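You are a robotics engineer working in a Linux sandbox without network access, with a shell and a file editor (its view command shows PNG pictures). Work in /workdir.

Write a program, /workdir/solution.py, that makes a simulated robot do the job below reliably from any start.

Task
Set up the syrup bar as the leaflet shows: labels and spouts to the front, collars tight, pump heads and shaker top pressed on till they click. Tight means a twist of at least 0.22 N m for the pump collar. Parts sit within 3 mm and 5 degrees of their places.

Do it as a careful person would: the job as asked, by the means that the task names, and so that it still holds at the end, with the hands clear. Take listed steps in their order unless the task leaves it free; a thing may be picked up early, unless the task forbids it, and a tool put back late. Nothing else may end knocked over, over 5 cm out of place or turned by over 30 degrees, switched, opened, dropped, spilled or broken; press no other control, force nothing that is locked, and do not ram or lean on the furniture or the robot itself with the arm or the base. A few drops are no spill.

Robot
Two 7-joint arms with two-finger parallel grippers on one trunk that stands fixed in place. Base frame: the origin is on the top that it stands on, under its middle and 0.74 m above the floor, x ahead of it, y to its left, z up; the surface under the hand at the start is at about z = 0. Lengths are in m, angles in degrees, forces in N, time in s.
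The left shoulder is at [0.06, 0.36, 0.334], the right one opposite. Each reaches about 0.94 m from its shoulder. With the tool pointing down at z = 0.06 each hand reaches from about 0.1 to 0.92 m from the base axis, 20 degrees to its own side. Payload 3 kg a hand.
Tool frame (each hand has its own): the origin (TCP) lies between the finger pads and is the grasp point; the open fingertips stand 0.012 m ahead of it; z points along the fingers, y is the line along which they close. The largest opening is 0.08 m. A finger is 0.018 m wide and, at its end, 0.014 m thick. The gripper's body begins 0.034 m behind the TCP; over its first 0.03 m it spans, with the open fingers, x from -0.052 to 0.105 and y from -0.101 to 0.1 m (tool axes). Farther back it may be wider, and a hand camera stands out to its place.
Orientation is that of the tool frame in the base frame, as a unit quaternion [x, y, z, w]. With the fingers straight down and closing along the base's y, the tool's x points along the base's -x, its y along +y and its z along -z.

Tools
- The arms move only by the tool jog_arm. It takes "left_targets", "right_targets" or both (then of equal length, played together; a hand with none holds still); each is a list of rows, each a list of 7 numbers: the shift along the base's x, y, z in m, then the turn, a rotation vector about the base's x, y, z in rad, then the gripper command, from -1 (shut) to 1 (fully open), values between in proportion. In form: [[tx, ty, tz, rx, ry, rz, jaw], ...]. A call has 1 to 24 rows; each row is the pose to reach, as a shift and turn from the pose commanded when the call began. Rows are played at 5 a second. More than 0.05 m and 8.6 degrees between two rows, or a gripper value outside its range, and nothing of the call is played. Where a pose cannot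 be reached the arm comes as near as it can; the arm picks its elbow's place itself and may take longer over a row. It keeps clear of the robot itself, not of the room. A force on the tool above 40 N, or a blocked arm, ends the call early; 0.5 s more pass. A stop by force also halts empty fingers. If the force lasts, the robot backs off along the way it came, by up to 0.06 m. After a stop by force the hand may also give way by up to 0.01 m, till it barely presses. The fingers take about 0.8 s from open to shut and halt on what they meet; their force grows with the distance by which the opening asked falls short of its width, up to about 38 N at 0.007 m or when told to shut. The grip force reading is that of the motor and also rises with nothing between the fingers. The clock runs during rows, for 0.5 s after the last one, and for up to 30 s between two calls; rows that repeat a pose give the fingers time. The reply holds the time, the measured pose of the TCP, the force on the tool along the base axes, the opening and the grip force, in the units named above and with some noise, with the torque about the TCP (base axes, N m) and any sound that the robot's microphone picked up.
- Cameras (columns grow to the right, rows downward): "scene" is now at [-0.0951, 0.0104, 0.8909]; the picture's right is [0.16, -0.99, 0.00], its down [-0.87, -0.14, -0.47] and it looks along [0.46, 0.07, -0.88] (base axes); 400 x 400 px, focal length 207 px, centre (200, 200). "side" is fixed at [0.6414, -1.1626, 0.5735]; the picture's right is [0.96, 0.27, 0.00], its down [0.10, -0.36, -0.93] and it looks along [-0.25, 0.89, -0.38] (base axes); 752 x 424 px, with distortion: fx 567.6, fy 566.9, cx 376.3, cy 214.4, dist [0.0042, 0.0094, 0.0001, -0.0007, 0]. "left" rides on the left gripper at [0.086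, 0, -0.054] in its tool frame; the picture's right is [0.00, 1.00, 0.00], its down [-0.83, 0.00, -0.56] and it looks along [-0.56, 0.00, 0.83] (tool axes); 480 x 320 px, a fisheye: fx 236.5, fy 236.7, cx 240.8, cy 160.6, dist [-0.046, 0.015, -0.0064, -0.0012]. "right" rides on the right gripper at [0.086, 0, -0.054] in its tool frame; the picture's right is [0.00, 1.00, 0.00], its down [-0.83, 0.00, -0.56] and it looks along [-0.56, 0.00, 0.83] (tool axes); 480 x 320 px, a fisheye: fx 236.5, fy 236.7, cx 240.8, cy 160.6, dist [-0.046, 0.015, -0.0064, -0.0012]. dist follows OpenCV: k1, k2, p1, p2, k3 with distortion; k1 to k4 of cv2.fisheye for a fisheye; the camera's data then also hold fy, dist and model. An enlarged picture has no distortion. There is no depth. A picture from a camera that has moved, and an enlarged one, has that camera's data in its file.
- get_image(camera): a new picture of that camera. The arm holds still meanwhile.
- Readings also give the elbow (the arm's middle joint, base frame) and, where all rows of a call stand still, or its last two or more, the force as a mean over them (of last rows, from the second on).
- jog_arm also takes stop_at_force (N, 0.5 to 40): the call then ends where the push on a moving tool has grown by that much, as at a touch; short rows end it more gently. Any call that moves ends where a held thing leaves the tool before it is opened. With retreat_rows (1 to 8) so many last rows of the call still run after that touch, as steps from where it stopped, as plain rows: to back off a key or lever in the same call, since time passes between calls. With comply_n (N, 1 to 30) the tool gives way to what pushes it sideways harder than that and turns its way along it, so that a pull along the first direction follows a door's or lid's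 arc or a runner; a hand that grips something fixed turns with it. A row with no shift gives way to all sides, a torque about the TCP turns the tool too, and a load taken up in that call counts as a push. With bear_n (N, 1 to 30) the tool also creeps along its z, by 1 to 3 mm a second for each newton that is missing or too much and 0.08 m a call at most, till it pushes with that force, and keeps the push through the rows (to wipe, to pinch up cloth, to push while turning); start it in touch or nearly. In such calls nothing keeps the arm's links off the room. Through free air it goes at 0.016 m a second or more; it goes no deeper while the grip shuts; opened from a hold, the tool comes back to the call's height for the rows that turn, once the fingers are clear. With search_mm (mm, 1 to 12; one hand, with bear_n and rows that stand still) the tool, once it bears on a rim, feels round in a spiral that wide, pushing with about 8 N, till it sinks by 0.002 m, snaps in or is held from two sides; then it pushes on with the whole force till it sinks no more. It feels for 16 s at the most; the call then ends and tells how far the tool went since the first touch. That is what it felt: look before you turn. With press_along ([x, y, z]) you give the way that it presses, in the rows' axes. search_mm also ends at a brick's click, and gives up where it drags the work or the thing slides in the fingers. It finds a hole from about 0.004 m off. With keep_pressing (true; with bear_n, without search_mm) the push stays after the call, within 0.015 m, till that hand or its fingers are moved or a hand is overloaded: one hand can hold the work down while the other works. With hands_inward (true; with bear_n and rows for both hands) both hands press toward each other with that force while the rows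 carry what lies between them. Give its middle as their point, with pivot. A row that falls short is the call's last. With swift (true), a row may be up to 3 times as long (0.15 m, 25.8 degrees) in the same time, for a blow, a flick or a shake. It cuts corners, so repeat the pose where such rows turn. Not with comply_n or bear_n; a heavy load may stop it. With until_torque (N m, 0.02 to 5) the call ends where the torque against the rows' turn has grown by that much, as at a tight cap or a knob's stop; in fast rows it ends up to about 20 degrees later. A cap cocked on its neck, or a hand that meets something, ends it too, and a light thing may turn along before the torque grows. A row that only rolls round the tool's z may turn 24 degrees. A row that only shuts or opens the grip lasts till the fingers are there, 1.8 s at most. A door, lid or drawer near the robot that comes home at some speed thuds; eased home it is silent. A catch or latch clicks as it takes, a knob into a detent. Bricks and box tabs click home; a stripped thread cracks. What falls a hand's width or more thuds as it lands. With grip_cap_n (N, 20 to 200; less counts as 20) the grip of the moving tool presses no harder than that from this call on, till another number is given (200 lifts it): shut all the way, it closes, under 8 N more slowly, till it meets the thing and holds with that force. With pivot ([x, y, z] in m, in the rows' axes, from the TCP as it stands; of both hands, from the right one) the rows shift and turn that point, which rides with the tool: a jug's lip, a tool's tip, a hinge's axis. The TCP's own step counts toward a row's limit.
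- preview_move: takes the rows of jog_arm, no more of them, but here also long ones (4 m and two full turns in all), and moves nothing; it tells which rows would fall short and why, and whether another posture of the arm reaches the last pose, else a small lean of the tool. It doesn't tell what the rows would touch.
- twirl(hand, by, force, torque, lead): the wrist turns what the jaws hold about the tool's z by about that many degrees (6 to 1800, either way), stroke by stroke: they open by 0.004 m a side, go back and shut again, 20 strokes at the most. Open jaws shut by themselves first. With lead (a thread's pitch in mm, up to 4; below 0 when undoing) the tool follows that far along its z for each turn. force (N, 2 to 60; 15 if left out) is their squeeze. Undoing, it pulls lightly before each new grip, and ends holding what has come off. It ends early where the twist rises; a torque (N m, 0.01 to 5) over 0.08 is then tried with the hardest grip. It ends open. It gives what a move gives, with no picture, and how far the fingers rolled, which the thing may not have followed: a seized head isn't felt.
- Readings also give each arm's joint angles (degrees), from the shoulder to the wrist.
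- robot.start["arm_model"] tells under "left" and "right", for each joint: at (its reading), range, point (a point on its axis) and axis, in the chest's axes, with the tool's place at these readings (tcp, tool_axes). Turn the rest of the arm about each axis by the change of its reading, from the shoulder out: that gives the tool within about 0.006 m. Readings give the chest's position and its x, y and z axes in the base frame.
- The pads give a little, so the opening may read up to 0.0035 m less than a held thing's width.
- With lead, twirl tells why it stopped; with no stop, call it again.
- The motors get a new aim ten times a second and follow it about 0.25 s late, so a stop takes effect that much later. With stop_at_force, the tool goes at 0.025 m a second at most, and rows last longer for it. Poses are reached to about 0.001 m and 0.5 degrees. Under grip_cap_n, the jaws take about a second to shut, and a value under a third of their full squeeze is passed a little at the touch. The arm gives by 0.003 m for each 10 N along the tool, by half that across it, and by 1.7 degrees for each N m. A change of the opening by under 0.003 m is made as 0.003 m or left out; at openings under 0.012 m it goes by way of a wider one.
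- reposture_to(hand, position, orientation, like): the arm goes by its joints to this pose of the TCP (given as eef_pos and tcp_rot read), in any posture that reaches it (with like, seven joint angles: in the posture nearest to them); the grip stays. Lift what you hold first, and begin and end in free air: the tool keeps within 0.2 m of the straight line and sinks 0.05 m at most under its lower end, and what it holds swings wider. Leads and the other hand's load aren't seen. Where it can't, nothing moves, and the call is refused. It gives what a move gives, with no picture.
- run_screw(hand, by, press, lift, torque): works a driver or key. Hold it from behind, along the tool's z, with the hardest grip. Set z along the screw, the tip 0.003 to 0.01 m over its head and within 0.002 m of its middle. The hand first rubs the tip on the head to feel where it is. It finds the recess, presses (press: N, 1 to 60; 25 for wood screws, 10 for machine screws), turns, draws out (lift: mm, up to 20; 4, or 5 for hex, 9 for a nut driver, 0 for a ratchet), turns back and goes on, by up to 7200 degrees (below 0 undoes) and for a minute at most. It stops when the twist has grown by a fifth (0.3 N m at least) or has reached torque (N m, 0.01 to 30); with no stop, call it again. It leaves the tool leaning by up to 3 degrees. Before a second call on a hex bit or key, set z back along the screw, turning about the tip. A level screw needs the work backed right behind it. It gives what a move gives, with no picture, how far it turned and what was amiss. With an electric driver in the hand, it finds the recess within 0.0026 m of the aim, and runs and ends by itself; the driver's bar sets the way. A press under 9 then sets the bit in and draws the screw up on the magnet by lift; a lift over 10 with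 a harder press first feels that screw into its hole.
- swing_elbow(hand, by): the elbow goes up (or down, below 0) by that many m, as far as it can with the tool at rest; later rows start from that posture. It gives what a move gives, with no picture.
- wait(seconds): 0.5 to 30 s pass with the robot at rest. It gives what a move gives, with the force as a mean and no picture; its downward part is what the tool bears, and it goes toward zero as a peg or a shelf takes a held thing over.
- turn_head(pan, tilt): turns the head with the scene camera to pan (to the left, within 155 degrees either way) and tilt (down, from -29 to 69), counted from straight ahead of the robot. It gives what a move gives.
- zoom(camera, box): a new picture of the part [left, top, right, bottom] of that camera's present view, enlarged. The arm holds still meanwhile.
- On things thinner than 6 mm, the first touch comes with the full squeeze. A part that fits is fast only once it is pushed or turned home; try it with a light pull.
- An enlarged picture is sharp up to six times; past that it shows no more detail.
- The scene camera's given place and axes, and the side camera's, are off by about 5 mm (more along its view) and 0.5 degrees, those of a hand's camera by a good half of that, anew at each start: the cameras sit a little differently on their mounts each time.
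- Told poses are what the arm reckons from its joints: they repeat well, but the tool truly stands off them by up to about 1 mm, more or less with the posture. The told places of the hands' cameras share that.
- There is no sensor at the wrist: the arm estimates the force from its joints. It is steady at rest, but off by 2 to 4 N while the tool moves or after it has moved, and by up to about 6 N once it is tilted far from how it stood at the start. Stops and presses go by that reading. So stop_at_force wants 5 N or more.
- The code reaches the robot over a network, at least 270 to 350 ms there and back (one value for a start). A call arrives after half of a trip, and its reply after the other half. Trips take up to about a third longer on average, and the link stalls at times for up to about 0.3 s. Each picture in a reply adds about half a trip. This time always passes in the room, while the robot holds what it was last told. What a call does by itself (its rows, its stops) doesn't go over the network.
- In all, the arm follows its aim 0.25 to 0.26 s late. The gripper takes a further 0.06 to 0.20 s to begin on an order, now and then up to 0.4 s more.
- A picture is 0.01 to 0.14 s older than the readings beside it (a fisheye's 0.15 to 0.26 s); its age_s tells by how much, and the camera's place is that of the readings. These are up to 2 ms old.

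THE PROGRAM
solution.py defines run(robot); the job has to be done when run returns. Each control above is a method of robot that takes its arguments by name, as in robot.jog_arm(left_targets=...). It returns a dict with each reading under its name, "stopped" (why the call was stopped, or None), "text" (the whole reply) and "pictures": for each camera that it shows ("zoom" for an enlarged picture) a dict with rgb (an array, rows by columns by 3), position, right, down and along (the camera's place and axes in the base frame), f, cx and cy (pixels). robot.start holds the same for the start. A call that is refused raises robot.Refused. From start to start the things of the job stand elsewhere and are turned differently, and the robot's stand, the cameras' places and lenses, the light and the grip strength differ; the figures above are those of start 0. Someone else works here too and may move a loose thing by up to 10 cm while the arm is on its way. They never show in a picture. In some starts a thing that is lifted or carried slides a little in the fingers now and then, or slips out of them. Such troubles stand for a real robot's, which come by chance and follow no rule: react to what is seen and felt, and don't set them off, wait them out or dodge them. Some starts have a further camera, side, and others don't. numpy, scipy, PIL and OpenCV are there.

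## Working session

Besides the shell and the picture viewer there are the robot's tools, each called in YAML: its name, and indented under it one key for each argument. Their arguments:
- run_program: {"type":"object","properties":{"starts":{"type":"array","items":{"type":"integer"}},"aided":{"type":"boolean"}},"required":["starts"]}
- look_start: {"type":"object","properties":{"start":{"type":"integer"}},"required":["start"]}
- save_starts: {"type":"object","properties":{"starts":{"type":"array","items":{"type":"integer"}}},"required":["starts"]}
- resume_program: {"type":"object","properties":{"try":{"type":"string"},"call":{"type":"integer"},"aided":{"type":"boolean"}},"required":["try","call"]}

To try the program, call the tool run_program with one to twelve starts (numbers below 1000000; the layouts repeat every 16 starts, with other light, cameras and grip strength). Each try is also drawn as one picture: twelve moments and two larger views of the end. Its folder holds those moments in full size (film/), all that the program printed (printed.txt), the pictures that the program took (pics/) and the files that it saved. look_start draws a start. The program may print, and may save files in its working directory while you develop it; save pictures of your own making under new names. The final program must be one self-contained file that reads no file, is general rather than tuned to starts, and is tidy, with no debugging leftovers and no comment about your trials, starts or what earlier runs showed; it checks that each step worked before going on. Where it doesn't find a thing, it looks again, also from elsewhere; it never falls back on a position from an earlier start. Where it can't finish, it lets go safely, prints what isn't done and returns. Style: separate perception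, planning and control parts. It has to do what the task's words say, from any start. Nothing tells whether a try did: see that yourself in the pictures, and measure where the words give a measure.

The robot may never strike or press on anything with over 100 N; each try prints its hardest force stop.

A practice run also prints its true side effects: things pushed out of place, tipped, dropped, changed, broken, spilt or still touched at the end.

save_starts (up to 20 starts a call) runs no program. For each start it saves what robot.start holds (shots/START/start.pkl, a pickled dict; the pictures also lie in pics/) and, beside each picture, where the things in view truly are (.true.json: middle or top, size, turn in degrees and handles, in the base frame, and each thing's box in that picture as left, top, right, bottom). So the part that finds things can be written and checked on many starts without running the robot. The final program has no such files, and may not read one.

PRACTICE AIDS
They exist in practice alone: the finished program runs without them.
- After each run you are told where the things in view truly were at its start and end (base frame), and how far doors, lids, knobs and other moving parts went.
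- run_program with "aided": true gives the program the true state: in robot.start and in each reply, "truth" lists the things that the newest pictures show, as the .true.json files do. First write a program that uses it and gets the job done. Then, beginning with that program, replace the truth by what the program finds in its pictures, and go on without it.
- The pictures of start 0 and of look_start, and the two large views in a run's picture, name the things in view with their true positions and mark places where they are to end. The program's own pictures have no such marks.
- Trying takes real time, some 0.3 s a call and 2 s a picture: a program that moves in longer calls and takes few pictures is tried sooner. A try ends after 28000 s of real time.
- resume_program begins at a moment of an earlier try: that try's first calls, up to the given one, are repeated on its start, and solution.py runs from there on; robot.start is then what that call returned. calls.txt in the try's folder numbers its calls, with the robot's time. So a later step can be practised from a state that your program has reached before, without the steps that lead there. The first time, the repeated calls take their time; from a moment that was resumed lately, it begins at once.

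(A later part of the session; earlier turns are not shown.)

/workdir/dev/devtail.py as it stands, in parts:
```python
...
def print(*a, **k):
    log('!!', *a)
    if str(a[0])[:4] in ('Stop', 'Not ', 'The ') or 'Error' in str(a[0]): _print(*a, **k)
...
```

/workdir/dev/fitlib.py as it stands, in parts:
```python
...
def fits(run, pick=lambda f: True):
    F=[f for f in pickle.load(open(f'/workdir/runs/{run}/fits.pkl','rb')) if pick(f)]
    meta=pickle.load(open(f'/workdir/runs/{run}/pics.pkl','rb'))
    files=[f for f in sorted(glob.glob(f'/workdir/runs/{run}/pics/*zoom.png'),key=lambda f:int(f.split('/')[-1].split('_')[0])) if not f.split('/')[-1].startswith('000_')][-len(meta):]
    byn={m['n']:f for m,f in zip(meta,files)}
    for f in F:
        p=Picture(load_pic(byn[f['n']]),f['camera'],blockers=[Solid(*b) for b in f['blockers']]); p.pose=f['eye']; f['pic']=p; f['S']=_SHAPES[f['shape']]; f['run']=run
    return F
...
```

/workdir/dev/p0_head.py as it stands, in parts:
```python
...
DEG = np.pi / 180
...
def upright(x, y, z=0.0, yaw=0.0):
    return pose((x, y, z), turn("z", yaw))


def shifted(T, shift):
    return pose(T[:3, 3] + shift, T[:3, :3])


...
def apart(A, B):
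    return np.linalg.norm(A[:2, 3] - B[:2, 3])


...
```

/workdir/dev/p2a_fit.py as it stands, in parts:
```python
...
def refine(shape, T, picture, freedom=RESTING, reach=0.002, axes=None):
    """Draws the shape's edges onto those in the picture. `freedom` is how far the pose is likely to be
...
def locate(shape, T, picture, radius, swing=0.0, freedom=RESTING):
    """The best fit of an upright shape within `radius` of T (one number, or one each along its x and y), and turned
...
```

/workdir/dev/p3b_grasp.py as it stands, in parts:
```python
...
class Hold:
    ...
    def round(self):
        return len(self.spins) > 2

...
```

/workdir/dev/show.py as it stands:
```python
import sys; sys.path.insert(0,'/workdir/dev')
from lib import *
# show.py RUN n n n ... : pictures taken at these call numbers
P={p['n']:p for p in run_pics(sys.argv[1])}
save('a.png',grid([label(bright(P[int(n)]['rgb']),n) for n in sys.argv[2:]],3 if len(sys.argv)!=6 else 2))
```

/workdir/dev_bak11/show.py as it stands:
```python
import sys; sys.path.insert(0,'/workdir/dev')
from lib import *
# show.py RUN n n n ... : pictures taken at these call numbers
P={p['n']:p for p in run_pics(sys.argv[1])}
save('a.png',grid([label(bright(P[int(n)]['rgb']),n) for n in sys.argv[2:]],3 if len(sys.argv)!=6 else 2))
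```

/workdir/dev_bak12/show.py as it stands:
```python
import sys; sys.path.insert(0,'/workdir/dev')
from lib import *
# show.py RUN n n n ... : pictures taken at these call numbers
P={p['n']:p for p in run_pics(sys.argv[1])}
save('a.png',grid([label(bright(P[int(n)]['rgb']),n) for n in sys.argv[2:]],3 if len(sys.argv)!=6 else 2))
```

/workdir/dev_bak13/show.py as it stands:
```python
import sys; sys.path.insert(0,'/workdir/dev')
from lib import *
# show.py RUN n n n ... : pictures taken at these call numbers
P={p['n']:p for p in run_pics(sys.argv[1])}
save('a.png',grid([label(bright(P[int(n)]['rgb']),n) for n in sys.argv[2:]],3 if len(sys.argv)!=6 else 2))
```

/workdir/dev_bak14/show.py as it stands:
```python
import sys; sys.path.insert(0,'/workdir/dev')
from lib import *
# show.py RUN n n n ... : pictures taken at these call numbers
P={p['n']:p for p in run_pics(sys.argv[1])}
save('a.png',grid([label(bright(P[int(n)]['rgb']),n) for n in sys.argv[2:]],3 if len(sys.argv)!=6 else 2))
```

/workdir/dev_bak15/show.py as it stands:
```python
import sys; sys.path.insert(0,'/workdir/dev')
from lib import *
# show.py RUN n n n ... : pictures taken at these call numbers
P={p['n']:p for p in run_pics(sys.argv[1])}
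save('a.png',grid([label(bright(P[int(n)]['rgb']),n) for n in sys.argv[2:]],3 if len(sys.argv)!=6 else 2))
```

run_program:
  starts: [238,239,240,241,243,246,247,251,253,256]
  aided: true

```text
start 238: the program ran to its end; ended at 1400 s after 579 calls; force stops 0; side effects: none; picture: runs/048_start238/film.png
truly, at the start (base frame, m): syrup stand middle [0.378, -0.076, 0.022], turned -90.0 degrees; drip trough middle [0.251, -0.058, 0.01], turned -88.0 degrees; cake batter syrup flask middle [0.495, -0.035, 0.068], turned 30.0 degrees; pump middle [0.443, -0.345, 0.084], turned -96.0 degrees; chocolate syrup flask middle [0.492, 0.285, 0.068], turned 163.0 degrees; pump middle [0.437, -0.397, 0.084], turned -96.0 degrees; raspberry syrup flask middle [0.432, 0.184, 0.068], turned 113.0 degrees; pump middle [0.431, -0.449, 0.084], turned -96.0 degrees; mint syrup flask middle [0.165, 0.008, 0.068], turned -1.0 degrees; pump middle [0.426, -0.5, 0.084], turned -96.0 degrees; sprinkle shaker middle [0.332, 0.301, 0.034], turned -86.0 degrees; pump collar middle [0.275, -0.254, 0.009], turned -105.0 degrees; pump head middle [0.334, -0.321, 0.011], turned 1.0 degrees; pump collar middle [0.272, -0.408, 0.009], turned -68.0 degrees; pump head middle [0.204, -0.398, 0.011], turned -7.0 degrees; pump collar middle [0.234, -0.495, 0.009], turned -83.0 degrees
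truly, at the end (base frame, m): syrup stand middle [0.378, -0.075, 0.022], turned -90.0 degrees; drip trough middle [0.346, -0.037, 0.026], turned -90.0 degrees; cake batter syrup flask middle [0.405, 0.077, 0.084], turned -91.0 degrees; pump middle [0.405, 0.077, 0.113], turned -91.0 degrees; chocolate syrup flask middle [0.405, 0.0, 0.084], turned -90.0 degrees; pump middle [0.405, -0.001, 0.113], turned -59.0 degrees; raspberry syrup flask middle [0.404, -0.075, 0.084], turned -90.0 degrees; pump middle [0.404, -0.076, 0.113], turned -60.0 degrees; mint syrup flask middle [0.404, -0.151, 0.084], turned -90.0 degrees; pump middle [0.404, -0.151, 0.113], turned -60.0 degrees; sprinkle shaker middle [0.403, -0.228, 0.05], turned -85.0 degrees; pump collar middle [0.405, 0.077, 0.147], turned -114.0 degrees; pump head middle [0.384, -0.001, 0.191], turned -90.0 degrees; pump collar middle [0.404, -0.075, 0.147], turned -140.0 degrees; pump head middle [0.383, -0.151, 0.191], turned -91.0 degrees; pump collar middle [0.404, -0.151, 0.147], turned 23.0 degrees
The syrup bar is set up.
all(STAND)[0].pose[:3, 3] + .1 * UP)
                                                                                                        ~~~~~~~~~~~~~~~~~~~^^^
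IndexError: list index out of range

start 239: the program ran to its end; ended at 1432 s after 620 calls; force stops 0; side effects: none; picture: runs/048_start239/film.png
truly, at the start (base frame, m): syrup stand middle [0.407, 0.092, 0.022], turned -82.0 degrees; drip trough middle [0.275, 0.081, 0.01], turned -93.0 degrees; cake batter syrup flask middle [0.62, 0.496, 0.068], turned 163.0 degrees; pump middle [0.528, -0.222, 0.084], turned -87.0 degrees; chocolate syrup flask middle [0.145, 0.198, 0.068], turned 92.0 degrees; pump middle [0.53, -0.274, 0.084], turned -87.0 degrees; raspberry syrup flask middle [0.354, 0.567, 0.068], turned -9.0 degrees; pump middle [0.532, -0.326, 0.084], turned -87.0 degrees; mint syrup flask middle [0.461, 0.391, 0.068], turned 84.0 degrees; pump middle [0.535, -0.378, 0.084], turned -87.0 degrees; sprinkle shaker middle [0.341, 0.388, 0.034], turned -135.0 degrees; pump collar middle [0.245, -0.128, 0.009], turned -78.0 degrees; pump head middle [0.345, -0.184, 0.011], turned 6.0 degrees; pump collar middle [0.247, -0.202, 0.009], turned -101.0 degrees; pump head middle [0.435, -0.285, 0.011], turned -47.0 degrees; pump collar middle [0.185, -0.278, 0.009], turned -93.0 degrees
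truly, at the end (base frame, m): syrup stand middle [0.407, 0.092, 0.022], turned -82.0 degrees; drip trough middle [0.369, 0.126, 0.026], turned 98.0 degrees; cake batter syrup flask middle [0.41, 0.247, 0.084], turned -80.0 degrees; pump middle [0.41, 0.246, 0.113], turned 40.0 degrees; chocolate syrup flask middle [0.422, 0.172, 0.084], turned -81.0 degrees; pump middle [0.422, 0.172, 0.113], turned -20.0 degrees; raspberry syrup flask middle [0.433, 0.095, 0.084], turned -82.0 degrees; pump middle [0.433, 0.095, 0.113], turned -24.0 degrees; mint syrup flask middle [0.443, 0.021, 0.084], turned -82.0 degrees; pump middle [0.443, 0.022, 0.113], turned -52.0 degrees; sprinkle shaker middle [0.453, -0.055, 0.05], turned -68.0 degrees; pump collar middle [0.41, 0.247, 0.147], turned -24.0 degrees; pump head middle [0.401, 0.169, 0.191], turned -82.0 degrees; pump collar middle [0.422, 0.172, 0.147], turned -15.0 degrees; pump head middle [0.413, 0.092, 0.191], turned -81.0 degrees; pump collar middle [0.443, 0.021, 0.147], turned 174.0 degrees
The syrup bar is set up.

start 240: the program ran to its end; ended at 1347 s after 575 calls; force stops 0; side effects: none; picture: runs/048_start240/film.png
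truly, at the start (base frame, m): syrup stand middle [0.432, 0.036, 0.022], turned -90.0 degrees; drip trough middle [0.323, 0.05, 0.01], turned -90.0 degrees; cake batter syrup flask middle [0.605, 0.294, 0.068], turned 87.0 degrees; pump middle [0.488, -0.253, 0.084], turned -92.0 degrees; chocolate syrup flask middle [0.335, 0.304, 0.068], turned 155.0 degrees; pump middle [0.487, -0.305, 0.084], turned -92.0 degrees; raspberry syrup flask middle [0.313, 0.541, 0.068], turned 54.0 degrees; pump middle [0.485, -0.357, 0.084], turned -92.0 degrees; mint syrup flask middle [0.101, 0.201, 0.068], turned -18.0 degrees; pump middle [0.483, -0.409, 0.084], turned -92.0 degrees; sprinkle shaker middle [0.417, 0.443, 0.034], turned -180.0 degrees; pump collar middle [0.208, -0.178, 0.009], turned -122.0 degrees; pump head middle [0.353, -0.217, 0.011], turned -10.0 degrees; pump collar middle [0.259, -0.303, 0.009], turned -68.0 degrees; pump head middle [0.384, -0.378, 0.011], turned 140.0 degrees; pump collar middle [0.179, -0.299, 0.009], turned -75.0 degrees
truly, at the end (base frame, m): syrup stand middle [0.432, 0.036, 0.022], turned -90.0 degrees; drip trough middle [0.398, 0.075, 0.026], turned -90.0 degrees; cake batter syrup flask middle [0.458, 0.188, 0.084], turned -91.0 degrees; pump middle [0.458, 0.188, 0.113], turned -61.0 degrees; chocolate syrup flask middle [0.457, 0.111, 0.084], turned -91.0 degrees; pump middle [0.457, 0.112, 0.113], turned -27.0 degrees; raspberry syrup flask middle [0.457, 0.035, 0.084], turned -89.0 degrees; pump middle [0.457, 0.035, 0.113], turned -29.0 degrees; mint syrup flask middle [0.458, -0.039, 0.084], turned -91.0 degrees; pump middle [0.458, -0.04, 0.113], turned -60.0 degrees; sprinkle shaker middle [0.457, -0.117, 0.05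], turned 0.0 degrees; pump collar middle [0.458, 0.188, 0.147], turned -74.0 degrees; pump head middle [0.436, 0.035, 0.191], turned -90.0 degrees; pump collar middle [0.457, 0.111, 0.147], turned -22.0 degrees; pump head middle [0.437, -0.04, 0.191], turned -91.0 degrees; pump collar middle [0.457, 0.035, 0.147], turned 2.0 degrees
The syrup bar is set up.

start 241: the program ran to its end; ended at 1509 s after 651 calls; force stops 0; side effects: none; picture: runs/048_start241/film.png
truly, at the start (base frame, m): syrup stand middle [0.387, -0.157, 0.022], turned -89.0 degrees; drip trough middle [0.269, -0.099, 0.01], turned -87.0 degrees; cake batter syrup flask middle [0.112, 0.227, 0.068], turned -179.0 degrees; pump middle [0.536, -0.434, 0.084], turned -119.0 degrees; chocolate syrup flask middle [0.483, 0.3, 0.068], turned 24.0 degrees; pump middle [0.511, -0.48, 0.084], turned -119.0 degrees; raspberry syrup flask middle [0.478, 0.111, 0.068], turned -178.0 degrees; pump middle [0.486, -0.525, 0.084], turned -119.0 degrees; mint syrup flask middle [0.19, -0.003, 0.068], turned -14.0 degrees; pump middle [0.461, -0.571, 0.084], turned -119.0 degrees; sprinkle shaker middle [0.235, 0.3, 0.034], turned 130.0 degrees; pump collar middle [0.19, -0.337, 0.009], turned -99.0 degrees; pump head middle [0.335, -0.4, 0.011], turned 70.0 degrees; pump collar middle [0.241, -0.42, 0.009], turned -69.0 degrees; pump head middle [0.365, -0.509, 0.011], turned 27.0 degrees; pump collar middle [0.169, -0.524, 0.009], turned 147.0 degrees
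truly, at the end (base frame, m): syrup stand middle [0.387, -0.157, 0.022], turned -89.0 degrees; drip trough middle [0.353, -0.119, 0.026], turned -89.0 degrees; cake batter syrup flask middle [0.409, -0.004, 0.084], turned -89.0 degrees; pump middle [0.409, -0.004, 0.113], turned -89.0 degrees; chocolate syrup flask middle [0.411, -0.081, 0.084], turned -90.0 degrees; pump middle [0.41, -0.08, 0.113], turned -60.0 degrees; raspberry syrup flask middle [0.412, -0.156, 0.084], turned -89.0 degrees; pump middle [0.412, -0.156, 0.113], turned -60.0 degrees; mint syrup flask middle [0.415, -0.231, 0.084], turned -88.0 degrees; pump middle [0.415, -0.232, 0.113], turned -89.0 degrees; sprinkle shaker middle [0.416, -0.307, 0.05], turned 101.0 degrees; pump collar middle [0.412, -0.156, 0.147], turned -127.0 degrees; pump head middle [0.391, -0.156, 0.191], turned -88.0 degrees; pump collar middle [0.411, -0.081, 0.147], turned -169.0 degrees; pump head middle [0.395, -0.232, 0.191], turned -88.0 degrees; pump collar middle [0.415, -0.231, 0.147], turned -132.0 degrees
The syrup bar is set up.

start 243: the program ran to its end; ended at 1434 s after 610 calls; force stops 0; side effects: none; picture: runs/048_start243/film.png
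truly, at the start (base frame, m): syrup stand middle [0.392, -0.154, 0.022], turned 90.0 degrees; drip trough middle [0.24, -0.112, 0.01], turned -93.0 degrees; cake batter syrup flask middle [0.362, 0.198, 0.068], turned -29.0 degrees; pump middle [0.49, -0.406, 0.084], turned -95.0 degrees; chocolate syrup flask middle [0.118, -0.083, 0.068], turned 83.0 degrees; pump middle [0.486, -0.458, 0.084], turned -95.0 degrees; raspberry syrup flask middle [0.466, 0.236, 0.068], turned 20.0 degrees; pump middle [0.481, -0.51, 0.084], turned -95.0 degrees; mint syrup flask middle [0.133, 0.005, 0.068], turned 171.0 degrees; pump middle [0.477, -0.562, 0.084], turned -95.0 degrees; sprinkle shaker middle [0.366, 0.34, 0.034], turned -82.0 degrees; pump collar middle [0.28, -0.384, 0.009], turned -101.0 degrees; pump head middle [0.403, -0.448, 0.011], turned -7.0 degrees; pump collar middle [0.188, -0.458, 0.009], turned -57.0 degrees; pump head middle [0.333, -0.483, 0.011], turned -121.0 degrees; pump collar middle [0.208, -0.534, 0.009], turned -98.0 degrees
truly, at the end (base frame, m): syrup stand middle [0.392, -0.154, 0.022], turned 91.0 degrees; drip trough middle [0.427, -0.192, 0.026], turned -90.0 degrees; cake batter syrup flask middle [0.368, -0.306, 0.084], turned 91.0 degrees; pump middle [0.368, -0.306, 0.113], turned -89.0 degrees; chocolate syrup flask middle [0.368, -0.23, 0.084], turned 91.0 degrees; pump middle [0.368, -0.23, 0.113], turned -59.0 degrees; raspberry syrup flask middle [0.367, -0.154, 0.084], turned 89.0 degrees; pump middle [0.367, -0.154, 0.113], turned -58.0 degrees; mint syrup flask middle [0.367, -0.078, 0.084], turned 90.0 degrees; pump middle [0.367, -0.078, 0.113], turned -29.0 degrees; sprinkle shaker middle [0.366, -0.003, 0.05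], turned 69.0 degrees; pump collar middle [0.368, -0.306, 0.147], turned -56.0 degrees; pump head middle [0.387, -0.078, 0.191], turned 90.0 degrees; pump collar middle [0.367, -0.154, 0.147], turned 48.0 degrees; pump head middle [0.389, -0.306, 0.191], turned 91.0 degrees; pump collar middle [0.367, -0.078, 0.147], turned 12.0 degrees
The syrup bar is set up.

start 246: the program ran to its end; ended at 1365 s after 586 calls; force stops 0; side effects: none; picture: runs/048_start246/film.png
truly, at the start (base frame, m): syrup stand middle [0.367, -0.011, 0.022], turned -87.0 degrees; drip trough middle [0.174, -0.002, 0.01], turned 54.0 degrees; cake batter syrup flask middle [0.355, 0.255, 0.068], turned -160.0 degrees; pump middle [0.416, -0.355, 0.084], turned -62.0 degrees; chocolate syrup flask middle [0.583, 0.41, 0.068], turned -24.0 degrees; pump middle [0.441, -0.401, 0.084], turned -62.0 degrees; raspberry syrup flask middle [0.489, 0.021, 0.068], turned 53.0 degrees; pump middle [0.465, -0.447, 0.084], turned -62.0 degrees; mint syrup flask middle [0.513, 0.26, 0.068], turned -8.0 degrees; pump middle [0.49, -0.493, 0.084], turned -62.0 degrees; sprinkle shaker middle [0.346, 0.335, 0.034], turned -76.0 degrees; pump collar middle [0.136, -0.214, 0.009], turned 123.0 degrees; pump head middle [0.311, -0.269, 0.011], turned -3.0 degrees; pump collar middle [0.223, -0.34, 0.009], turned -136.0 degrees; pump head middle [0.328, -0.381, 0.011], turned -6.0 degrees; pump collar middle [0.227, -0.413, 0.009], turned -62.0 degrees
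truly, at the end (base frame, m): syrup stand middle [0.367, -0.011, 0.022], turned -87.0 degrees; drip trough middle [0.332, 0.025, 0.026], turned 93.0 degrees; cake batter syrup flask middle [0.385, 0.142, 0.084], turned -86.0 degrees; pump middle [0.385, 0.143, 0.113], turned -145.0 degrees; chocolate syrup flask middle [0.388, 0.067, 0.084], turned -87.0 degrees; pump middle [0.388, 0.067, 0.113], turned -28.0 degrees; raspberry syrup flask middle [0.393, -0.01, 0.084], turned -87.0 degrees; pump middle [0.393, -0.009, 0.113], turned -27.0 degrees; mint syrup flask middle [0.397, -0.087, 0.084], turned -87.0 degrees; pump middle [0.396, -0.087, 0.113], turned 2.0 degrees; sprinkle shaker middle [0.4, -0.162, 0.05], turned -103.0 degrees; pump collar middle [0.385, 0.142, 0.147], turned 111.0 degrees; pump head middle [0.372, -0.01, 0.191], turned -87.0 degrees; pump collar middle [0.388, 0.067, 0.147], turned -119.0 degrees; pump head middle [0.376, -0.088, 0.191], turned -87.0 degrees; pump collar middle [0.393, -0.01, 0.147], turned -130.0 degrees
The syrup bar is set up.

start 247: the program ran to its end; ended at 1261 s after 533 calls; force stops 0; side effects: none; picture: runs/048_start247/film.png
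truly, at the start (base frame, m): syrup stand middle [0.39, 0.16, 0.022], turned -90.0 degrees; drip trough middle [0.18, 0.229, 0.01], turned -89.0 degrees; cake batter syrup flask middle [0.506, 0.184, 0.068], turned -155.0 degrees; pump middle [0.43, -0.135, 0.084], turned -58.0 degrees; chocolate syrup flask middle [0.274, 0.189, 0.068], turned -130.0 degrees; pump middle [0.457, -0.179, 0.084], turned -58.0 degrees; raspberry syrup flask middle [0.332, 0.419, 0.068], turned -6.0 degrees; pump middle [0.485, -0.223, 0.084], turned -58.0 degrees; mint syrup flask middle [0.193, 0.654, 0.068], turned -87.0 degrees; pump middle [0.512, -0.267, 0.084], turned -58.0 degrees; sprinkle shaker middle [0.368, 0.597, 0.034], turned -129.0 degrees; pump collar middle [0.233, -0.081, 0.009], turned -65.0 degrees; pump head middle [0.336, -0.086, 0.011], turned 5.0 degrees; pump collar middle [0.152, -0.124, 0.009], turned -118.0 degrees; pump head middle [0.322, -0.19, 0.011], turned -19.0 degrees; pump collar middle [0.196, -0.208, 0.009], turned -69.0 degrees
truly, at the end (base frame, m): syrup stand middle [0.39, 0.16, 0.022], turned -90.0 degrees; drip trough middle [0.356, 0.197, 0.026], turned -90.0 degrees; cake batter syrup flask middle [0.415, 0.313, 0.084], turned -90.0 degrees; pump middle [0.415, 0.313, 0.113], turned -60.0 degrees; chocolate syrup flask middle [0.415, 0.236, 0.084], turned -88.0 degrees; pump middle [0.416, 0.236, 0.113], turned -58.0 degrees; raspberry syrup flask middle [0.414, 0.16, 0.084], turned -90.0 degrees; pump middle [0.414, 0.159, 0.113], turned -30.0 degrees; mint syrup flask middle [0.416, 0.085, 0.084], turned -90.0 degrees; pump middle [0.416, 0.085, 0.113], turned -32.0 degrees; sprinkle shaker middle [0.414, 0.008, 0.05], turned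 81.0 degrees; pump collar middle [0.415, 0.313, 0.147], turned -47.0 degrees; pump head middle [0.395, 0.236, 0.191], turned -90.0 degrees; pump collar middle [0.415, 0.236, 0.147], turned -70.0 degrees; pump head middle [0.394, 0.159, 0.191], turned -91.0 degrees; pump collar middle [0.414, 0.16, 0.147], turned 40.0 degrees
The syrup bar is set up.

start 251: the program ran to its end; ended at 1538 s after 660 calls; force stops 0; side effects: none; picture: runs/048_start251/film.png
truly, at the start (base frame, m): syrup stand middle [0.397, -0.128, 0.022], turned -90.0 degrees; drip trough middle [0.213, -0.107, 0.01], turned -85.0 degrees; cake batter syrup flask middle [0.448, 0.121, 0.068], turned 172.0 degrees; pump middle [0.47, -0.422, 0.084], turned -88.0 degrees; chocolate syrup flask middle [0.498, 0.208, 0.068], turned -7.0 degrees; pump middle [0.473, -0.474, 0.084], turned -88.0 degrees; raspberry syrup flask middle [0.044, 0.152, 0.068], turned 91.0 degrees; pump middle [0.475, -0.526, 0.084], turned -88.0 degrees; mint syrup flask middle [0.122, -0.082, 0.068], turned 25.0 degrees; pump middle [0.477, -0.578, 0.084], turned -88.0 degrees; sprinkle shaker middle [0.337, 0.173, 0.034], turned -111.0 degrees; pump collar middle [0.217, -0.366, 0.009], turned -93.0 degrees; pump head middle [0.381, -0.379, 0.011], turned -10.0 degrees; pump collar middle [0.316, -0.378, 0.009], turned -162.0 degrees; pump head middle [0.328, -0.512, 0.011], turned 85.0 degrees; pump collar middle [0.226, -0.482, 0.009], turned -87.0 degrees
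truly, at the end (base frame, m): syrup stand middle [0.397, -0.128, 0.022], turned -90.0 degrees; drip trough middle [0.364, -0.091, 0.026], turned 89.0 degrees; cake batter syrup flask middle [0.423, 0.024, 0.084], turned -89.0 degrees; pump middle [0.424, 0.024, 0.113], turned -28.0 degrees; chocolate syrup flask middle [0.422, -0.053, 0.084], turned -91.0 degrees; pump middle [0.422, -0.053, 0.113], turned -29.0 degrees; raspberry syrup flask middle [0.422, -0.127, 0.084], turned -90.0 degrees; pump middle [0.422, -0.127, 0.113], turned -30.0 degrees; mint syrup flask middle [0.423, -0.205, 0.084], turned -89.0 degrees; pump middle [0.423, -0.205, 0.113], turned -29.0 degrees; sprinkle shaker middle [0.423, -0.281, 0.05], turned -172.0 degrees; pump collar middle [0.422, -0.127, 0.147], turned -14.0 degrees; pump head middle [0.402, -0.053, 0.191], turned -90.0 degrees; pump collar middle [0.423, 0.024, 0.147], turned -85.0 degrees; pump head middle [0.402, -0.127, 0.191], turned -90.0 degrees; pump collar middle [0.423, -0.205, 0.147], turned 51.0 degrees
The syrup bar is set up.

start 253: the program ran to its end; ended at 1733 s after 755 calls; force stops 0; side effects: none; picture: runs/048_start253/film.png
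truly, at the start (base frame, m): syrup stand middle [0.384, -0.144, 0.022], turned -90.0 degrees; drip trough middle [0.244, -0.102, 0.01], turned 84.0 degrees; cake batter syrup flask middle [0.426, 0.194, 0.068], turned -33.0 degrees; pump middle [0.438, -0.415, 0.084], turned -88.0 degrees; chocolate syrup flask middle [0.052, 0.162, 0.068], turned 31.0 degrees; pump middle [0.44, -0.467, 0.084], turned -88.0 degrees; raspberry syrup flask middle [0.519, 0.207, 0.068], turned -117.0 degrees; pump middle [0.442, -0.519, 0.084], turned -88.0 degrees; mint syrup flask middle [0.502, -0.087, 0.068], turned -129.0 degrees; pump middle [0.444, -0.571, 0.084], turned -88.0 degrees; sprinkle shaker middle [0.405, 0.3, 0.034], turned -60.0 degrees; pump collar middle [0.225, -0.385, 0.009], turned -102.0 degrees; pump head middle [0.346, -0.401, 0.011], turned -26.0 degrees; pump collar middle [0.163, -0.431, 0.009], turned -101.0 degrees; pump head middle [0.334, -0.495, 0.011], turned -4.0 degrees; pump collar middle [0.232, -0.476, 0.009], turned -113.0 degrees
truly, at the end (base frame, m): syrup stand middle [0.384, -0.144, 0.022], turned -90.0 degrees; drip trough middle [0.35, -0.106, 0.026], turned 90.0 degrees; cake batter syrup flask middle [0.409, 0.008, 0.084], turned -91.0 degrees; pump middle [0.409, 0.009, 0.113], turned -31.0 degrees; chocolate syrup flask middle [0.409, -0.068, 0.084], turned -91.0 degrees; pump middle [0.409, -0.068, 0.113], turned -59.0 degrees; raspberry syrup flask middle [0.409, -0.144, 0.084], turned -90.0 degrees; pump middle [0.409, -0.144, 0.113], turned -29.0 degrees; mint syrup flask middle [0.41, -0.22, 0.084], turned -88.0 degrees; pump middle [0.411, -0.22, 0.113], turned -27.0 degrees; sprinkle shaker middle [0.41, -0.296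, 0.05], turned -89.0 degrees; pump collar middle [0.409, 0.008, 0.147], turned -173.0 degrees; pump head middle [0.388, -0.069, 0.191], turned -88.0 degrees; pump collar middle [0.41, -0.22, 0.147], turned 39.0 degrees; pump head middle [0.39, -0.22, 0.191], turned -91.0 degrees; pump collar middle [0.409, -0.068, 0.147], turned -2.0 degrees
The syrup bar is set up.

start 256: the program ran to its end; ended at 1369 s after 600 calls; force stops 0; side effects: none; picture: runs/048_start256/film.png
truly, at the start (base frame, m): syrup stand middle [0.432, 0.036, 0.022], turned -90.0 degrees; drip trough middle [0.323, 0.049, 0.01], turned -90.0 degrees; cake batter syrup flask middle [0.605, 0.294, 0.068], turned 87.0 degrees; pump middle [0.488, -0.254, 0.084], turned -92.0 degrees; chocolate syrup flask middle [0.335, 0.304, 0.068], turned 155.0 degrees; pump middle [0.486, -0.306, 0.084], turned -92.0 degrees; raspberry syrup flask middle [0.313, 0.541, 0.068], turned 54.0 degrees; pump middle [0.485, -0.358, 0.084], turned -92.0 degrees; mint syrup flask middle [0.101, 0.201, 0.068], turned -18.0 degrees; pump middle [0.483, -0.41, 0.084], turned -92.0 degrees; sprinkle shaker middle [0.418, 0.443, 0.034], turned -180.0 degrees; pump collar middle [0.208, -0.178, 0.009], turned -122.0 degrees; pump head middle [0.353, -0.217, 0.011], turned -10.0 degrees; pump collar middle [0.258, -0.303, 0.009], turned -68.0 degrees; pump head middle [0.384, -0.378, 0.011], turned 140.0 degrees; pump collar middle [0.179, -0.299, 0.009], turned -75.0 degrees
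truly, at the end (base frame, m): syrup stand middle [0.432, 0.036, 0.022], turned -90.0 degrees; drip trough middle [0.399, 0.073, 0.026], turned -90.0 degrees; cake batter syrup flask middle [0.458, 0.187, 0.084], turned -89.0 degrees; pump middle [0.459, 0.188, 0.113], turned -30.0 degrees; chocolate syrup flask middle [0.457, 0.112, 0.084], turned -92.0 degrees; pump middle [0.457, 0.112, 0.113], turned -32.0 degrees; raspberry syrup flask middle [0.457, 0.035, 0.084], turned -89.0 degrees; pump middle [0.457, 0.036, 0.113], turned -30.0 degrees; mint syrup flask middle [0.456, -0.039, 0.084], turned -90.0 degrees; pump middle [0.456, -0.039, 0.113], turned -60.0 degrees; sprinkle shaker middle [0.457, -0.116, 0.05], turned 0.0 degrees; pump collar middle [0.458, 0.187, 0.147], turned -15.0 degrees; pump head middle [0.436, 0.036, 0.191], turned -90.0 degrees; pump collar middle [0.457, 0.112, 0.147], turned 40.0 degrees; pump head middle [0.435, -0.04, 0.191], turned -89.0 degrees; pump collar middle [0.457, 0.035, 0.147], turned -118.0 degrees
The syrup bar is set up.
```

```bash
cd /workdir; python3 dev/chk.py 048 | cut -c1-330; grep -n "!!" runs/048_start*/log.txt | cut -c1-170
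```

```text
238 1399s worst 0.0mm 0deg snaps 5 tight 4 thuds 0 spiral 1 | shaker top: the shaker top is not where it was x5; The syrup bar is set up.; all(STAND)[0].pose[:3, 3] + .1 * UP) 
239 1431s worst 1.7mm 2deg snaps 5 tight 4 thuds 0 spiral 0 | drip trough: the drip trough is not where it was; The syrup bar is set up. 
240 1346s worst 1.5mm 1deg snaps 5 tight 4 thuds 0 spiral 0 | The syrup bar is set up. 
241 1508s worst 2.0mm 1deg snaps 5 tight 4 thuds 0 spiral 0 | drip trough: the hand did not get through; drip trough: the drip trough is not where it was x2; The syrup bar is set up. | bad fits #71 re drip trough 21.1 #74 re drip trough 21.1 #77 re drip trough 21.1
243 1432s worst 2.2mm 2deg snaps 5 tight 4 thuds 0 spiral 1 | The syrup bar is set up. 
246 1364s worst 1.6mm 1deg snaps 5 tight 4 thuds 0 spiral 0 | The syrup bar is set up. 
247 1260s worst 1.8mm 2deg snaps 5 tight 4 thuds 0 spiral 0 | head of the cake batter flask: the hand did not get through; The syrup bar is set up. 
251 1537s worst 1.5mm 1deg snaps 5 tight 4 thuds 0 spiral 0 | drip trough: the hand did not get through; shaker top: the shaker top is not where it was; The syrup bar is set up. 
253 1732s worst 1.5mm 2deg snaps 5 tight 4 thuds 0 spiral 0 | head of the raspberry flask: the arm stopped on its way: stopped (right hand): the held thing left the tool; the commanded pose is now the measured one x2; head of the raspberry flask: the pump head is not where it was; The syrup bar is set up. 
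256 1368s worst 2.1mm 2deg snaps 5 tight 4 thuds 0 spiral 0 | collar of the cake batter flask: the pump collar is not where it was; head of the chocolate flask: the hand did not get through; The syrup bar is set up. 
runs/048_start238/log.txt:793:!! shaker top: the shaker top is not where it was
runs/048_start238/log.txt:796:!! shaker top: the shaker top is not where it was
runs/048_start238/log.txt:799:!! shaker top: the shaker top is not where it was
runs/048_start238/log.txt:802:!! shaker top: the shaker top is not where it was
runs/048_start238/log.txt:805:!! shaker top: the shaker top is not where it was
runs/048_start238/log.txt:834:!! The syrup bar is set up.
runs/048_start238/log.txt:842:!! all(STAND)[0].pose[:3, 3] + .1 * UP)
runs/048_start239/log.txt:128:!! drip trough: the drip trough is not where it was
runs/048_start239/log.txt:864:!! The syrup bar is set up.
runs/048_start240/log.txt:815:!! The syrup bar is set up.
runs/048_start241/log.txt:96:!! drip trough: the hand did not get through
runs/048_start241/log.txt:119:!! drip trough: the drip trough is not where it was
runs/048_start241/log.txt:143:!! drip trough: the drip trough is not where it was
runs/048_start241/log.txt:914:!! The syrup bar is set up.
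runs/048_start243/log.txt:859:!! The syrup bar is set up.
runs/048_start246/log.txt:834:!! The syrup bar is set up.
runs/048_start247/log.txt:573:!! head of the cake batter flask: the hand did not get through
runs/048_start247/log.txt:768:!! The syrup bar is set up.
runs/048_start251/log.txt:140:!! drip trough: the hand did not get through
runs/048_start251/log.txt:835:!! shaker top: the shaker top is not where it was
runs/048_start251/log.txt:908:!! The syrup bar is set up.
runs/048_start253/log.txt:735:!! head of the raspberry flask: the arm stopped on its way: stopped (right hand): the held thing left the tool; the commanded pose is now th
runs/048_start253/log.txt:790:!! head of the raspberry flask: the arm stopped on its way: stopped (right hand): the held thing left the tool; the commanded pose is now th
runs/048_start253/log.txt:802:!! head of the raspberry flask: the pump head is not where it was
runs/048_start253/log.txt:1022:!! The syrup bar is set up.
runs/048_start256/log.txt:435:!! collar of the cake batter flask: the pump collar is not where it was
runs/048_start256/log.txt:667:!! head of the chocolate flask: the hand did not get through
runs/048_start256/log.txt:847:!! The syrup bar is set up.
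```

```bash
cd /workdir; W=200 dev/ctx 048_start238 'is not where' 12 14 | tail -90
```

```text
#554 jog l d=[ 0. 0.5 -0.2] j=-1.00 n=1 p [0.4028 -0.2295 0.1038] F [0.4 0.8 -0.3] w 0.0451 40.5 
#555 jog {F7} l d=[ 0. 0. -20.4] j=-1.00 n=11 p [0.4028 -0.2297 0.0983] F [0.7 0.8 -0.6] w 0.0451 40.7 stopped in row 6: FORCE
#556 jog {F11} l d=[ 0. 0. -17.3] j=-1.00 n=9 p [0.4033 -0.2295 0.0981] F [0.4 0.6 0.0] w 0.0451 40.8 stopped in row 5: FORCE
#557 jog {bear_n: 12 search_mm: 4} l d=[0. 0. 0.] j=-1.00 n=3 p [0.4033 -0.229 0.092] F [1.0 0.5 1.5] w 0.0451 41.1 the left tool went since the first touch: [-0.0003 0.0005 -0.006] | stopped in row 3
#558 jog {F22} l d=[ 0. 0. -17.6] j=-1.00 n=9 p [0.4035 -0.2289 0.0909] F [1.4 0.8 1.7] w 0.0451 41.1 heard: snap | stopped in row 7: FORCE
#559 jog l d=[0. 0. 0.] j=0.60 n=1 p [0.4034 -0.2289 0.0908] F [1.8 0.1 -0.4] w 0.0641 0.1 
#560 jog l d=[15.4 -8.7 67.7] j=0.60 n=4 p [0.4182 -0.2371 0.1579] F [0.4 -0.4 -0.5] w 0.0641 0.1 
#561 rep l p [0.419 -0.2368 0.2187] F [-0.1 0.1 -1.3] w 0.0641 0.0 dq 1 
#562 rep l p [0.4281 -0.1858 0.2957] F [0.3 0.0 -0.5] w 0.0641 0.1 dq 0 
#563 rep l p [0.4281 -0.1856 0.2359] F [0.6 0.3 0.5] w 0.0641 0.0 dq 1 
 #564 measure shaker top 0.22 318 moved [ -7.1 -10.4 0. ] -0.1 
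!! shaker top: the shaker top is not where it was
 #565 measure shaker top 0.23 318 moved [ -7.1 -10.4 0. ] 0.1 
!! shaker top: the shaker top is not where it was
 #566 measure shaker top 0.23 318 moved [ -7.1 -10.4 0. ] 0.1 
!! shaker top: the shaker top is not where it was
 #567 measure shaker top 0.23 318 moved [ -7.1 -10.4 0. ] 0.1 
!! shaker top: the shaker top is not where it was
 #568 measure shaker top 0.23 318 moved [ -7.1 -10.4 0. ] 0.1 
!! shaker top: the shaker top is not where it was
 #569 measure shaker top 0.77 318 moved [-1.1 -0.1 -0. ] 0.2 
```

```bash
cd /workdir; W=190 dev/ctx 048_start251 'shaker top is not where' 6 8 | tail -20; echo ======; W=190 dev/ctx 048_start253 'held thing left the tool; the commanded' 8 30 | tail -100 | cut -c1-190; python3 dev/show.py 048_start238 564 569
```

```text
#604 rep r p [0.4513 -0.2996 0.2535] F [1.6 0.5 -1.7] w 0.0624 0.1 dq 0 
#605 rep r p [0.2229 0.0298 0.2836] F [0.5 0.1 -0.2] w 0.0624 0.1 dq 1 
#606 rep r p [0.2233 0.0289 0.0834] F [-0.1 -0.8 -0.4] w 0.0624 0.0 dq 0 
#607 jog r d=[0. 0. 0.] j=0.60 n=1 p [0.2238 0.0289 0.0837] F [0.3 -0.9 -0.8] w 0.0624 0.1 
 #608 measure shaker top 0.14 308 moved [ 9.4 3.5 -0. ] -6.8 
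!! shaker top: the shaker top is not where it was
#609 rep r p [0.2228 0.0292 0.214] F [-0.2 -0.8 -0.3] w 0.0624 0.1 dq 1 
#610 rep r p [0.2837 -0.0264 0.214] F [0.7 1.5 -0.6] w 0.0624 0.1 dq 3 
#612 rep r p [0.2835 -0.0277 0.3433] F [2.4 0.1 -0.1] w 0.0624 0.0 dq 0 
#613 rep r p [0.4233 -0.3606 0.8423] F [0.3 0.0 -1.1] w 0.0624 0.0 dq 6 
#614 rep l p [0.2194 -0.1777 0.3335] F [1.4 -2.7 -1.2] w 0.0556 0.1 dq 11 
#615 rep l p [0.2197 -0.1777 0.2037] F [-0.1 -2.0 0.0] w 0.0556 0.1 dq 1 
======
 #527 measure pump head 0.76 197 moved [-0.3 -0.2 -0.1] 2.3 
#528 jog r d=[ -7.8 -6.8 -17.3] r2.3 j=-0.25 n=2 p [0.1508 0.0417 0.0643] F [-1.5 -1.4 0.4] w 0.0302 0.0 
#529 jog {F10} r d=[-12.4 -21.7 -43.3] j=-0.25 n=3 p [0.1383 0.0199 0.0208] F [-1.5 -0.8 0.2] w 0.0302 0.1 
 #530 measure pump head 0.71 181 moved [ 0.2 -0.5 -0.1] -0.0 
#531 jog r d=[0. 0. 0.] j=-1.00 n=1 p [0.1384 0.02 0.0208] F [-1.4 -0.7 0.2] w 0.0072 27.1 
#532 jog r d=[ 0. 0. 40.] j=-1.00 n=3 p [0.1384 0.0201 0.0611] F [0.2 -0.4 -0.2] w 0.0072 27.0 
#533 rep r p [0.206 0.0494 0.1209] F [-2.0 -2.6 -1.2] w 0.0 20.2 dq 1 stopped: the held thing left the tool; the commanded pose is now the measured one
!! head of the raspberry flask: the arm stopped on its way: stopped: the held thing left the tool; the commanded pose is now the measured one
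#534 jog r d=[0. 0. 0.] j=-1.00 n=1 p [0.2058 0.0494 0.1209] F [-2.1 -2.6 -1.2] w 0.0 20.1 
#535 rep r p [0.206 0.0501 0.181] F [-2.0 -0.6 -1.2] w 0.0 19.7 dq 0 
#536 rep r p [0.2774 0.0083 0.2741] F [0.0 -1.1 -1.3] w 0.0 20.0 dq 0 
#537 rep r p [0.2776 0.0081 0.2144] F [-0.5 -1.2 1.8] w 0.0 20.1 dq 0 
 #538 found pump head#2 [266. 136. 0.] 
#539 rep r p [0.2974 0.116 0.2085] F [-0.2 0.0 -0.7] w 0.0 19.7 dq 1 
#540 rep r p [0.2967 0.1155 0.1491] F [-1.8 -0.4 -0.6] w 0.0 19.9 dq 1 
 #541 measure pump head#2 0.5 206 moved [-0. 0. -0.2] -0.0 
#542 rep r p [0.2968 0.1153 0.2096] F [-1.3 0.7 -1.0] w 0.0 19.6 dq 0 
#543 rep r p [0.2948 0.1418 0.1428] F [0.8 -1.4 1.0] w 0.0 20.2 dq 3 
#544 rep r p [0.2947 0.1419 0.0827] F [-0.3 -0.5 1.4] w 0.0 19.5 dq 3 
#545 jog r d=[0. 0. 0.] j=1.00 n=1 p [0.2947 0.142 0.0827] F [-0.2 -0.4 1.6] w 0.0797 0.0 
 #546 measure pump head#2 0.51 214 moved [ 0.5 -0.1 -0.2] 0.2 
#547 jog r d=[ -3.8 2.9 -19.3] j=1.00 n=1 p [0.2912 0.1448 0.0632] F [0.8 -1.4 1.7] w 0.0797 0.0 
#548 jog {F10} r d=[-10.7 7.3 -48.3] j=1.00 n=3 p [0.28 0.1519 0.0155] F [-0.3 -0.5 -0.4] w 0.0797 0.1 
 #549 measure pump head#2 0.59 215 moved [ 0.1 0.3 -0.4] 0.7 
#550 jog r d=[ 0.2 0.2 -0. ] j=1.00 n=1 p [0.2804 0.1516 0.0153] F [-1.4 -1.5 -1.1] w 0.0797 0.1 
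#551 jog r d=[-0.1 0.4 0.1] j=1.00 n=1 p [0.2804 0.153 0.0154] F [-1.4 -2.3 -0.2] w 0.0797 0.0 
#552 jog r d=[-0.1 -0.4 0. ] j=1.00 n=1 p [0.2806 0.1518 0.0153] F [-0.8 -1.4 0.1] w 0.0797 0.0 
#553 jog r d=[0. 0. 0.] j=-1.00 n=1 p [0.2806 0.152 0.0155] F [-0.9 -1.3 0.2] w 0.0683 26.2 
#554 jog r d=[ 0. 0. 40.] j=-1.00 n=3 p [0.2808 0.1519 0.055] F [-0.7 0.5 -0.5] w 0.0683 26.4 
#555 rep r p [0.1991 -0.0003 0.2612] F [-1.4 0.5 -1.9] w 0.0683 26.5 dq 1 
#556 rep r p [0.1991 0.0001 0.0607] F [-1.3 -0.5 -1.9] w 0.0683 27.2 dq 0 
 #557 in hand 0.67 204 [-1.4 -1.1 0.1] [0. 0. 0.6] | before 
```

View /workdir/v/a.png

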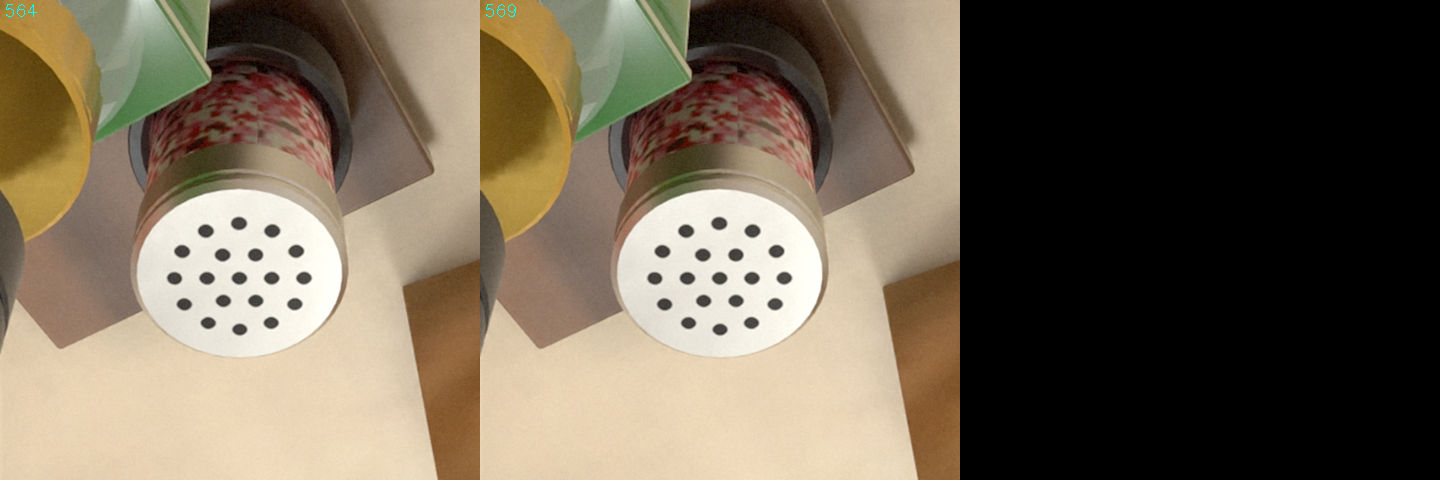

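```bash
cd /workdir; grep -n "^def search" -A26 dev/p2a_fit.py; cat dev/fitlib.py | head -40; grep -n "TOP = " -B8 -A8 dev/p1_shapes.py; W=150 dev/ctx 048_start251 'shaker top is not where' 0 22 | grep -v " rep \| jog "; grep -n "found shaker top" runs/048_start251/log.txt
```

```text
210:def search(shape, guesses, shifts, picture, step, keep=3):
211-    """The poses among all guesses, each moved by all shifts, whose edges lie best on the picture's."""
212-    edges = picture.tones(0.7 * step / picture.grain(guesses[0][:3, 3])).edges
213-    scores = np.zeros((len(guesses), len(shifts)))
214-    for k, T in enumerate(guesses):
215-        outline = Outline(shape, T, picture)
216-        every = len(outline.points) // 120 + 1
217-        points, (nx, ny) = outline.points[::every], outline.across[::every].T
218-        uv = picture.project(points + shifts[:, None])
219-        seen = picture.shows(uv)
220-        agreement = np.einsum("spk,kp->sp", sample(edges, uv), [nx * nx - ny * ny, 2 * nx * ny])
221-        scores[k] = (agreement * seen).sum(1) / (seen.sum(1) + 10)
222-    found = []
223-    for _ in range(keep):
224-        k, i = np.unravel_index(scores.argmax(), scores.shape)
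225-        found.append(shifted(guesses[k], shifts[i]))
226-        near = [j for j, T in enumerate(guesses) if np.linalg.norm(rotation_between(T, guesses[k])) < 15 * DEG]
227-        scores[np.ix_(near, np.linalg.norm(shifts - shifts[i], axis=1) < 2.5 * step)] = -1
228-    return found
229-
230-
231-def grid_of(step, *spans):
232-    """Shifts within an ellipse whose half axes are the given vectors."""
233-    counts = [max(1, int(round(np.linalg.norm(v) / step))) for v in spans]
234-    t = np.stack(np.meshgrid(*[np.linspace(-1, 1, 2 * n + 1) for n in counts]), -1).reshape(-1, len(spans))
235-    return t[np.linalg.norm(t, axis=1) < 1.1] @ np.array(spans)
236-
exec(open('/workdir/dev/offjob.py').read())
sys.path.insert(0,'/workdir/dev'); from lib import *
_src=open('/workdir/dev/off.py').read(); exec(_src[_src.index('def overlay'):])
CEN = {'stand': (0, 0, .022), 'drip trough': (0, 0, .01), 'pump': (0, 0, .078), 'pump collar': (0, 0, .0085), 'pump head': (0, -.0205, .0105), 'sprinkle shaker': (0, 0, .034), 'shaker top': (0, 0, .008)}
def fits(run, pick=lambda f: True):
    F=[f for f in pickle.load(open(f'/workdir/runs/{run}/fits.pkl','rb')) if pick(f)]
    meta=pickle.load(open(f'/workdir/runs/{run}/pics.pkl','rb'))
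    files=[f for f in sorted(glob.glob(f'/workdir/runs/{run}/pics/*zoom.png'),key=lambda f:int(f.split('/')[-1].split('_')[0])) if not f.split('/')[-1].startswith('000_')][-len(meta):]
    byn={m['n']:f for m,f in zip(meta,files)}
    for f in F:
        p=Picture(load_pic(byn[f['n']]),f['camera'],blockers=[Solid(*b) for b in f['blockers']]); p.pose=f['eye']; f['pic']=p; f['S']=_SHAPES[f['shape']]; f['run']=run
    return F
def err(f,T):
    t=f['truth']
    return (apply(T,CEN.get(f['shape'],(0,0,.0675)))-t['centre'])*1000 if t else np.full(3,np.nan)
199-def leaflet_shape():
200-    lean = pose(rotation=turn("x", 60 * DEG))
201-    flat = rectangle(span(0, 0.212), (0, 0.302), 0, 0.008) + rectangle((0.01, 0.196), (0.015, 0.074), 0, 0.003)
202-    bulk = [box(span(0, 0.214), (0, 0.306), (-0.02, 0)).moved(lean), box(span(0, 0.214), (0.12, 0.2), (0, 0.2))]
203-    return Shape("leaflet", [placed(rows, lean) for rows in flat], bulk[:1], bulk, symmetry=2 * np.pi)
204-
205-
206-RACK_Z, RACKED_Z, RACK_HOLES = 0.122, 0.006, (-0.078, -0.026, 0.026, 0.078)
207:STAND, TROUGH, HEAD, TOP = stand_shape(), trough_shape(), head_shape(), top_shape()
208-FLASKS = [flask_shape(flavour + " flask") for flavour in ("cake batter", "chocolate", "raspberry", "mint")]
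209-RACK, LEAFLET = rack_shape(), leaflet_shape()
210-PUMP = round_shape("pump", [(0.003, 0.001, 0.064), (0.009, 0.081, 0.116), (0.0136, 0.116, 0.1175), (0.006, 0.1175, 0.145),
211-                            (0.004, 0.146, 0.155)],
212-                   [(0.003, 0.0005), (0.0135, 0.1175), (0.006, 0.1448), (0.004, 0.155), (0.003, 0.156)], 0.1175)
213-COLLAR = round_shape("pump collar", [(0.0184, 0.0, 0.013)], [(0.0177, 0.0171), (0.0065, 0.0171), (0.0182, 0.0), (0.014, 0.0)], 0.017)
214-COLLAR.opaque = COLLAR.bulk = COLLAR.bulk + [cylinder(0.0177, (0.013, 0.0171))]
215-SHAKER = round_shape("sprinkle shaker", [(0.022, 0.002, 0.0547)],
!! shaker top: the shaker top is not where it was
 #616 found shaker top [ 243. -304. 0.] 
 #620 measure shaker top 0.82 312 moved [ 0.2 0.2 -0. ] -0.1 
 #623 measure shaker top 0.77 296 moved [-0.3 0.1 0.1] -0.0 
104:   #84 found shaker top [212.  15.   0.] 
844:   #616 found shaker top [ 243. -304.    0.] 
```

```bash
cd /workdir; export OMP_NUM_THREADS=1 OPENBLAS_NUM_THREADS=1; grep -n "def top_shape" -A10 dev/p1_shapes.py
cat > dev/t45.py <<'EOF'
exec(open('/workdir/dev/fitlib.py').read())
rng=np.random.default_rng(1)
runs=[d.split('/')[-1] for r in ('048','046','044') for d in sorted(glob.glob(f'/workdir/runs/{r}_start*'))][int(sys.argv[1])::2]
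name=sys.argv[2]
tot=np.zeros(4)
for run in runs:
    for f in fits(run,lambda f:f['kind']=='rest' and f['shape']==name and f['args'][0]>.005)[:3]:
        S,P=f['S'],f['pic']; good=refine(S,f['fit'] if f['support']>.4 else f['T'],P)
        if good.support<.4: continue
        miss=np.zeros(3)
        for k in range(6):
            T=shifted(good.pose,np.r_[rng.uniform(-1,1,2)*.4*f['args'][0],0])@upright(0,0,0,rng.uniform(-2,2)*DEG)
            a=locate(S,T,P,*f['args']); b=locate(S,a.pose,P,0.006,6*DEG) 
            miss[0]+=apart(a.pose,good.pose)>.001
        tot+=np.r_[miss,6]
        if miss.any(): print(run,f['n'],f['args'][0],round(good.support,2),miss,flush=True)
print(tot)
EOF
(python3 dev/t45.py 0 "shaker top" > /tmp/o0.txt 2>&1 &) ; python3 dev/t45.py 1 "shaker top" > /tmp/o1.txt 2>&1; sleep 5; cat /tmp/o0.txt /tmp/o1.txt
```

```text
174:def top_shape():
175-    rings = [(0.0231, z) for z in (0.0, 0.0121, 0.014, 0.0161)] + [(0.0215, 0.0177), (0.0207, 0.0)]
176-    body = round_shape("shaker top", [(0.0232, 0.0, 0.0161)], rings, 0.0177)
177-    dots = [circle(0.0015, 0.0177, 6, *middle[:2]) for radius, count in ((0, 1), (0.0068, 6), (0.0136, 12))
178-            for middle in circle(radius, 0, count)]
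179-    solids = body.bulk + [cylinder(0.0213, (0.016, 0.0177))]
180-    return replace(body, marks=dots, opaque=solids, bulk=solids, symmetry=np.pi / 3)
181-
182-
183-def trough_shape():
184-    x, y, inside = span(0, 0.145), span(0, 0.02), (span(0, 0.1424), span(0, 0.0174))
[  0.   0.   0. 204.]
```

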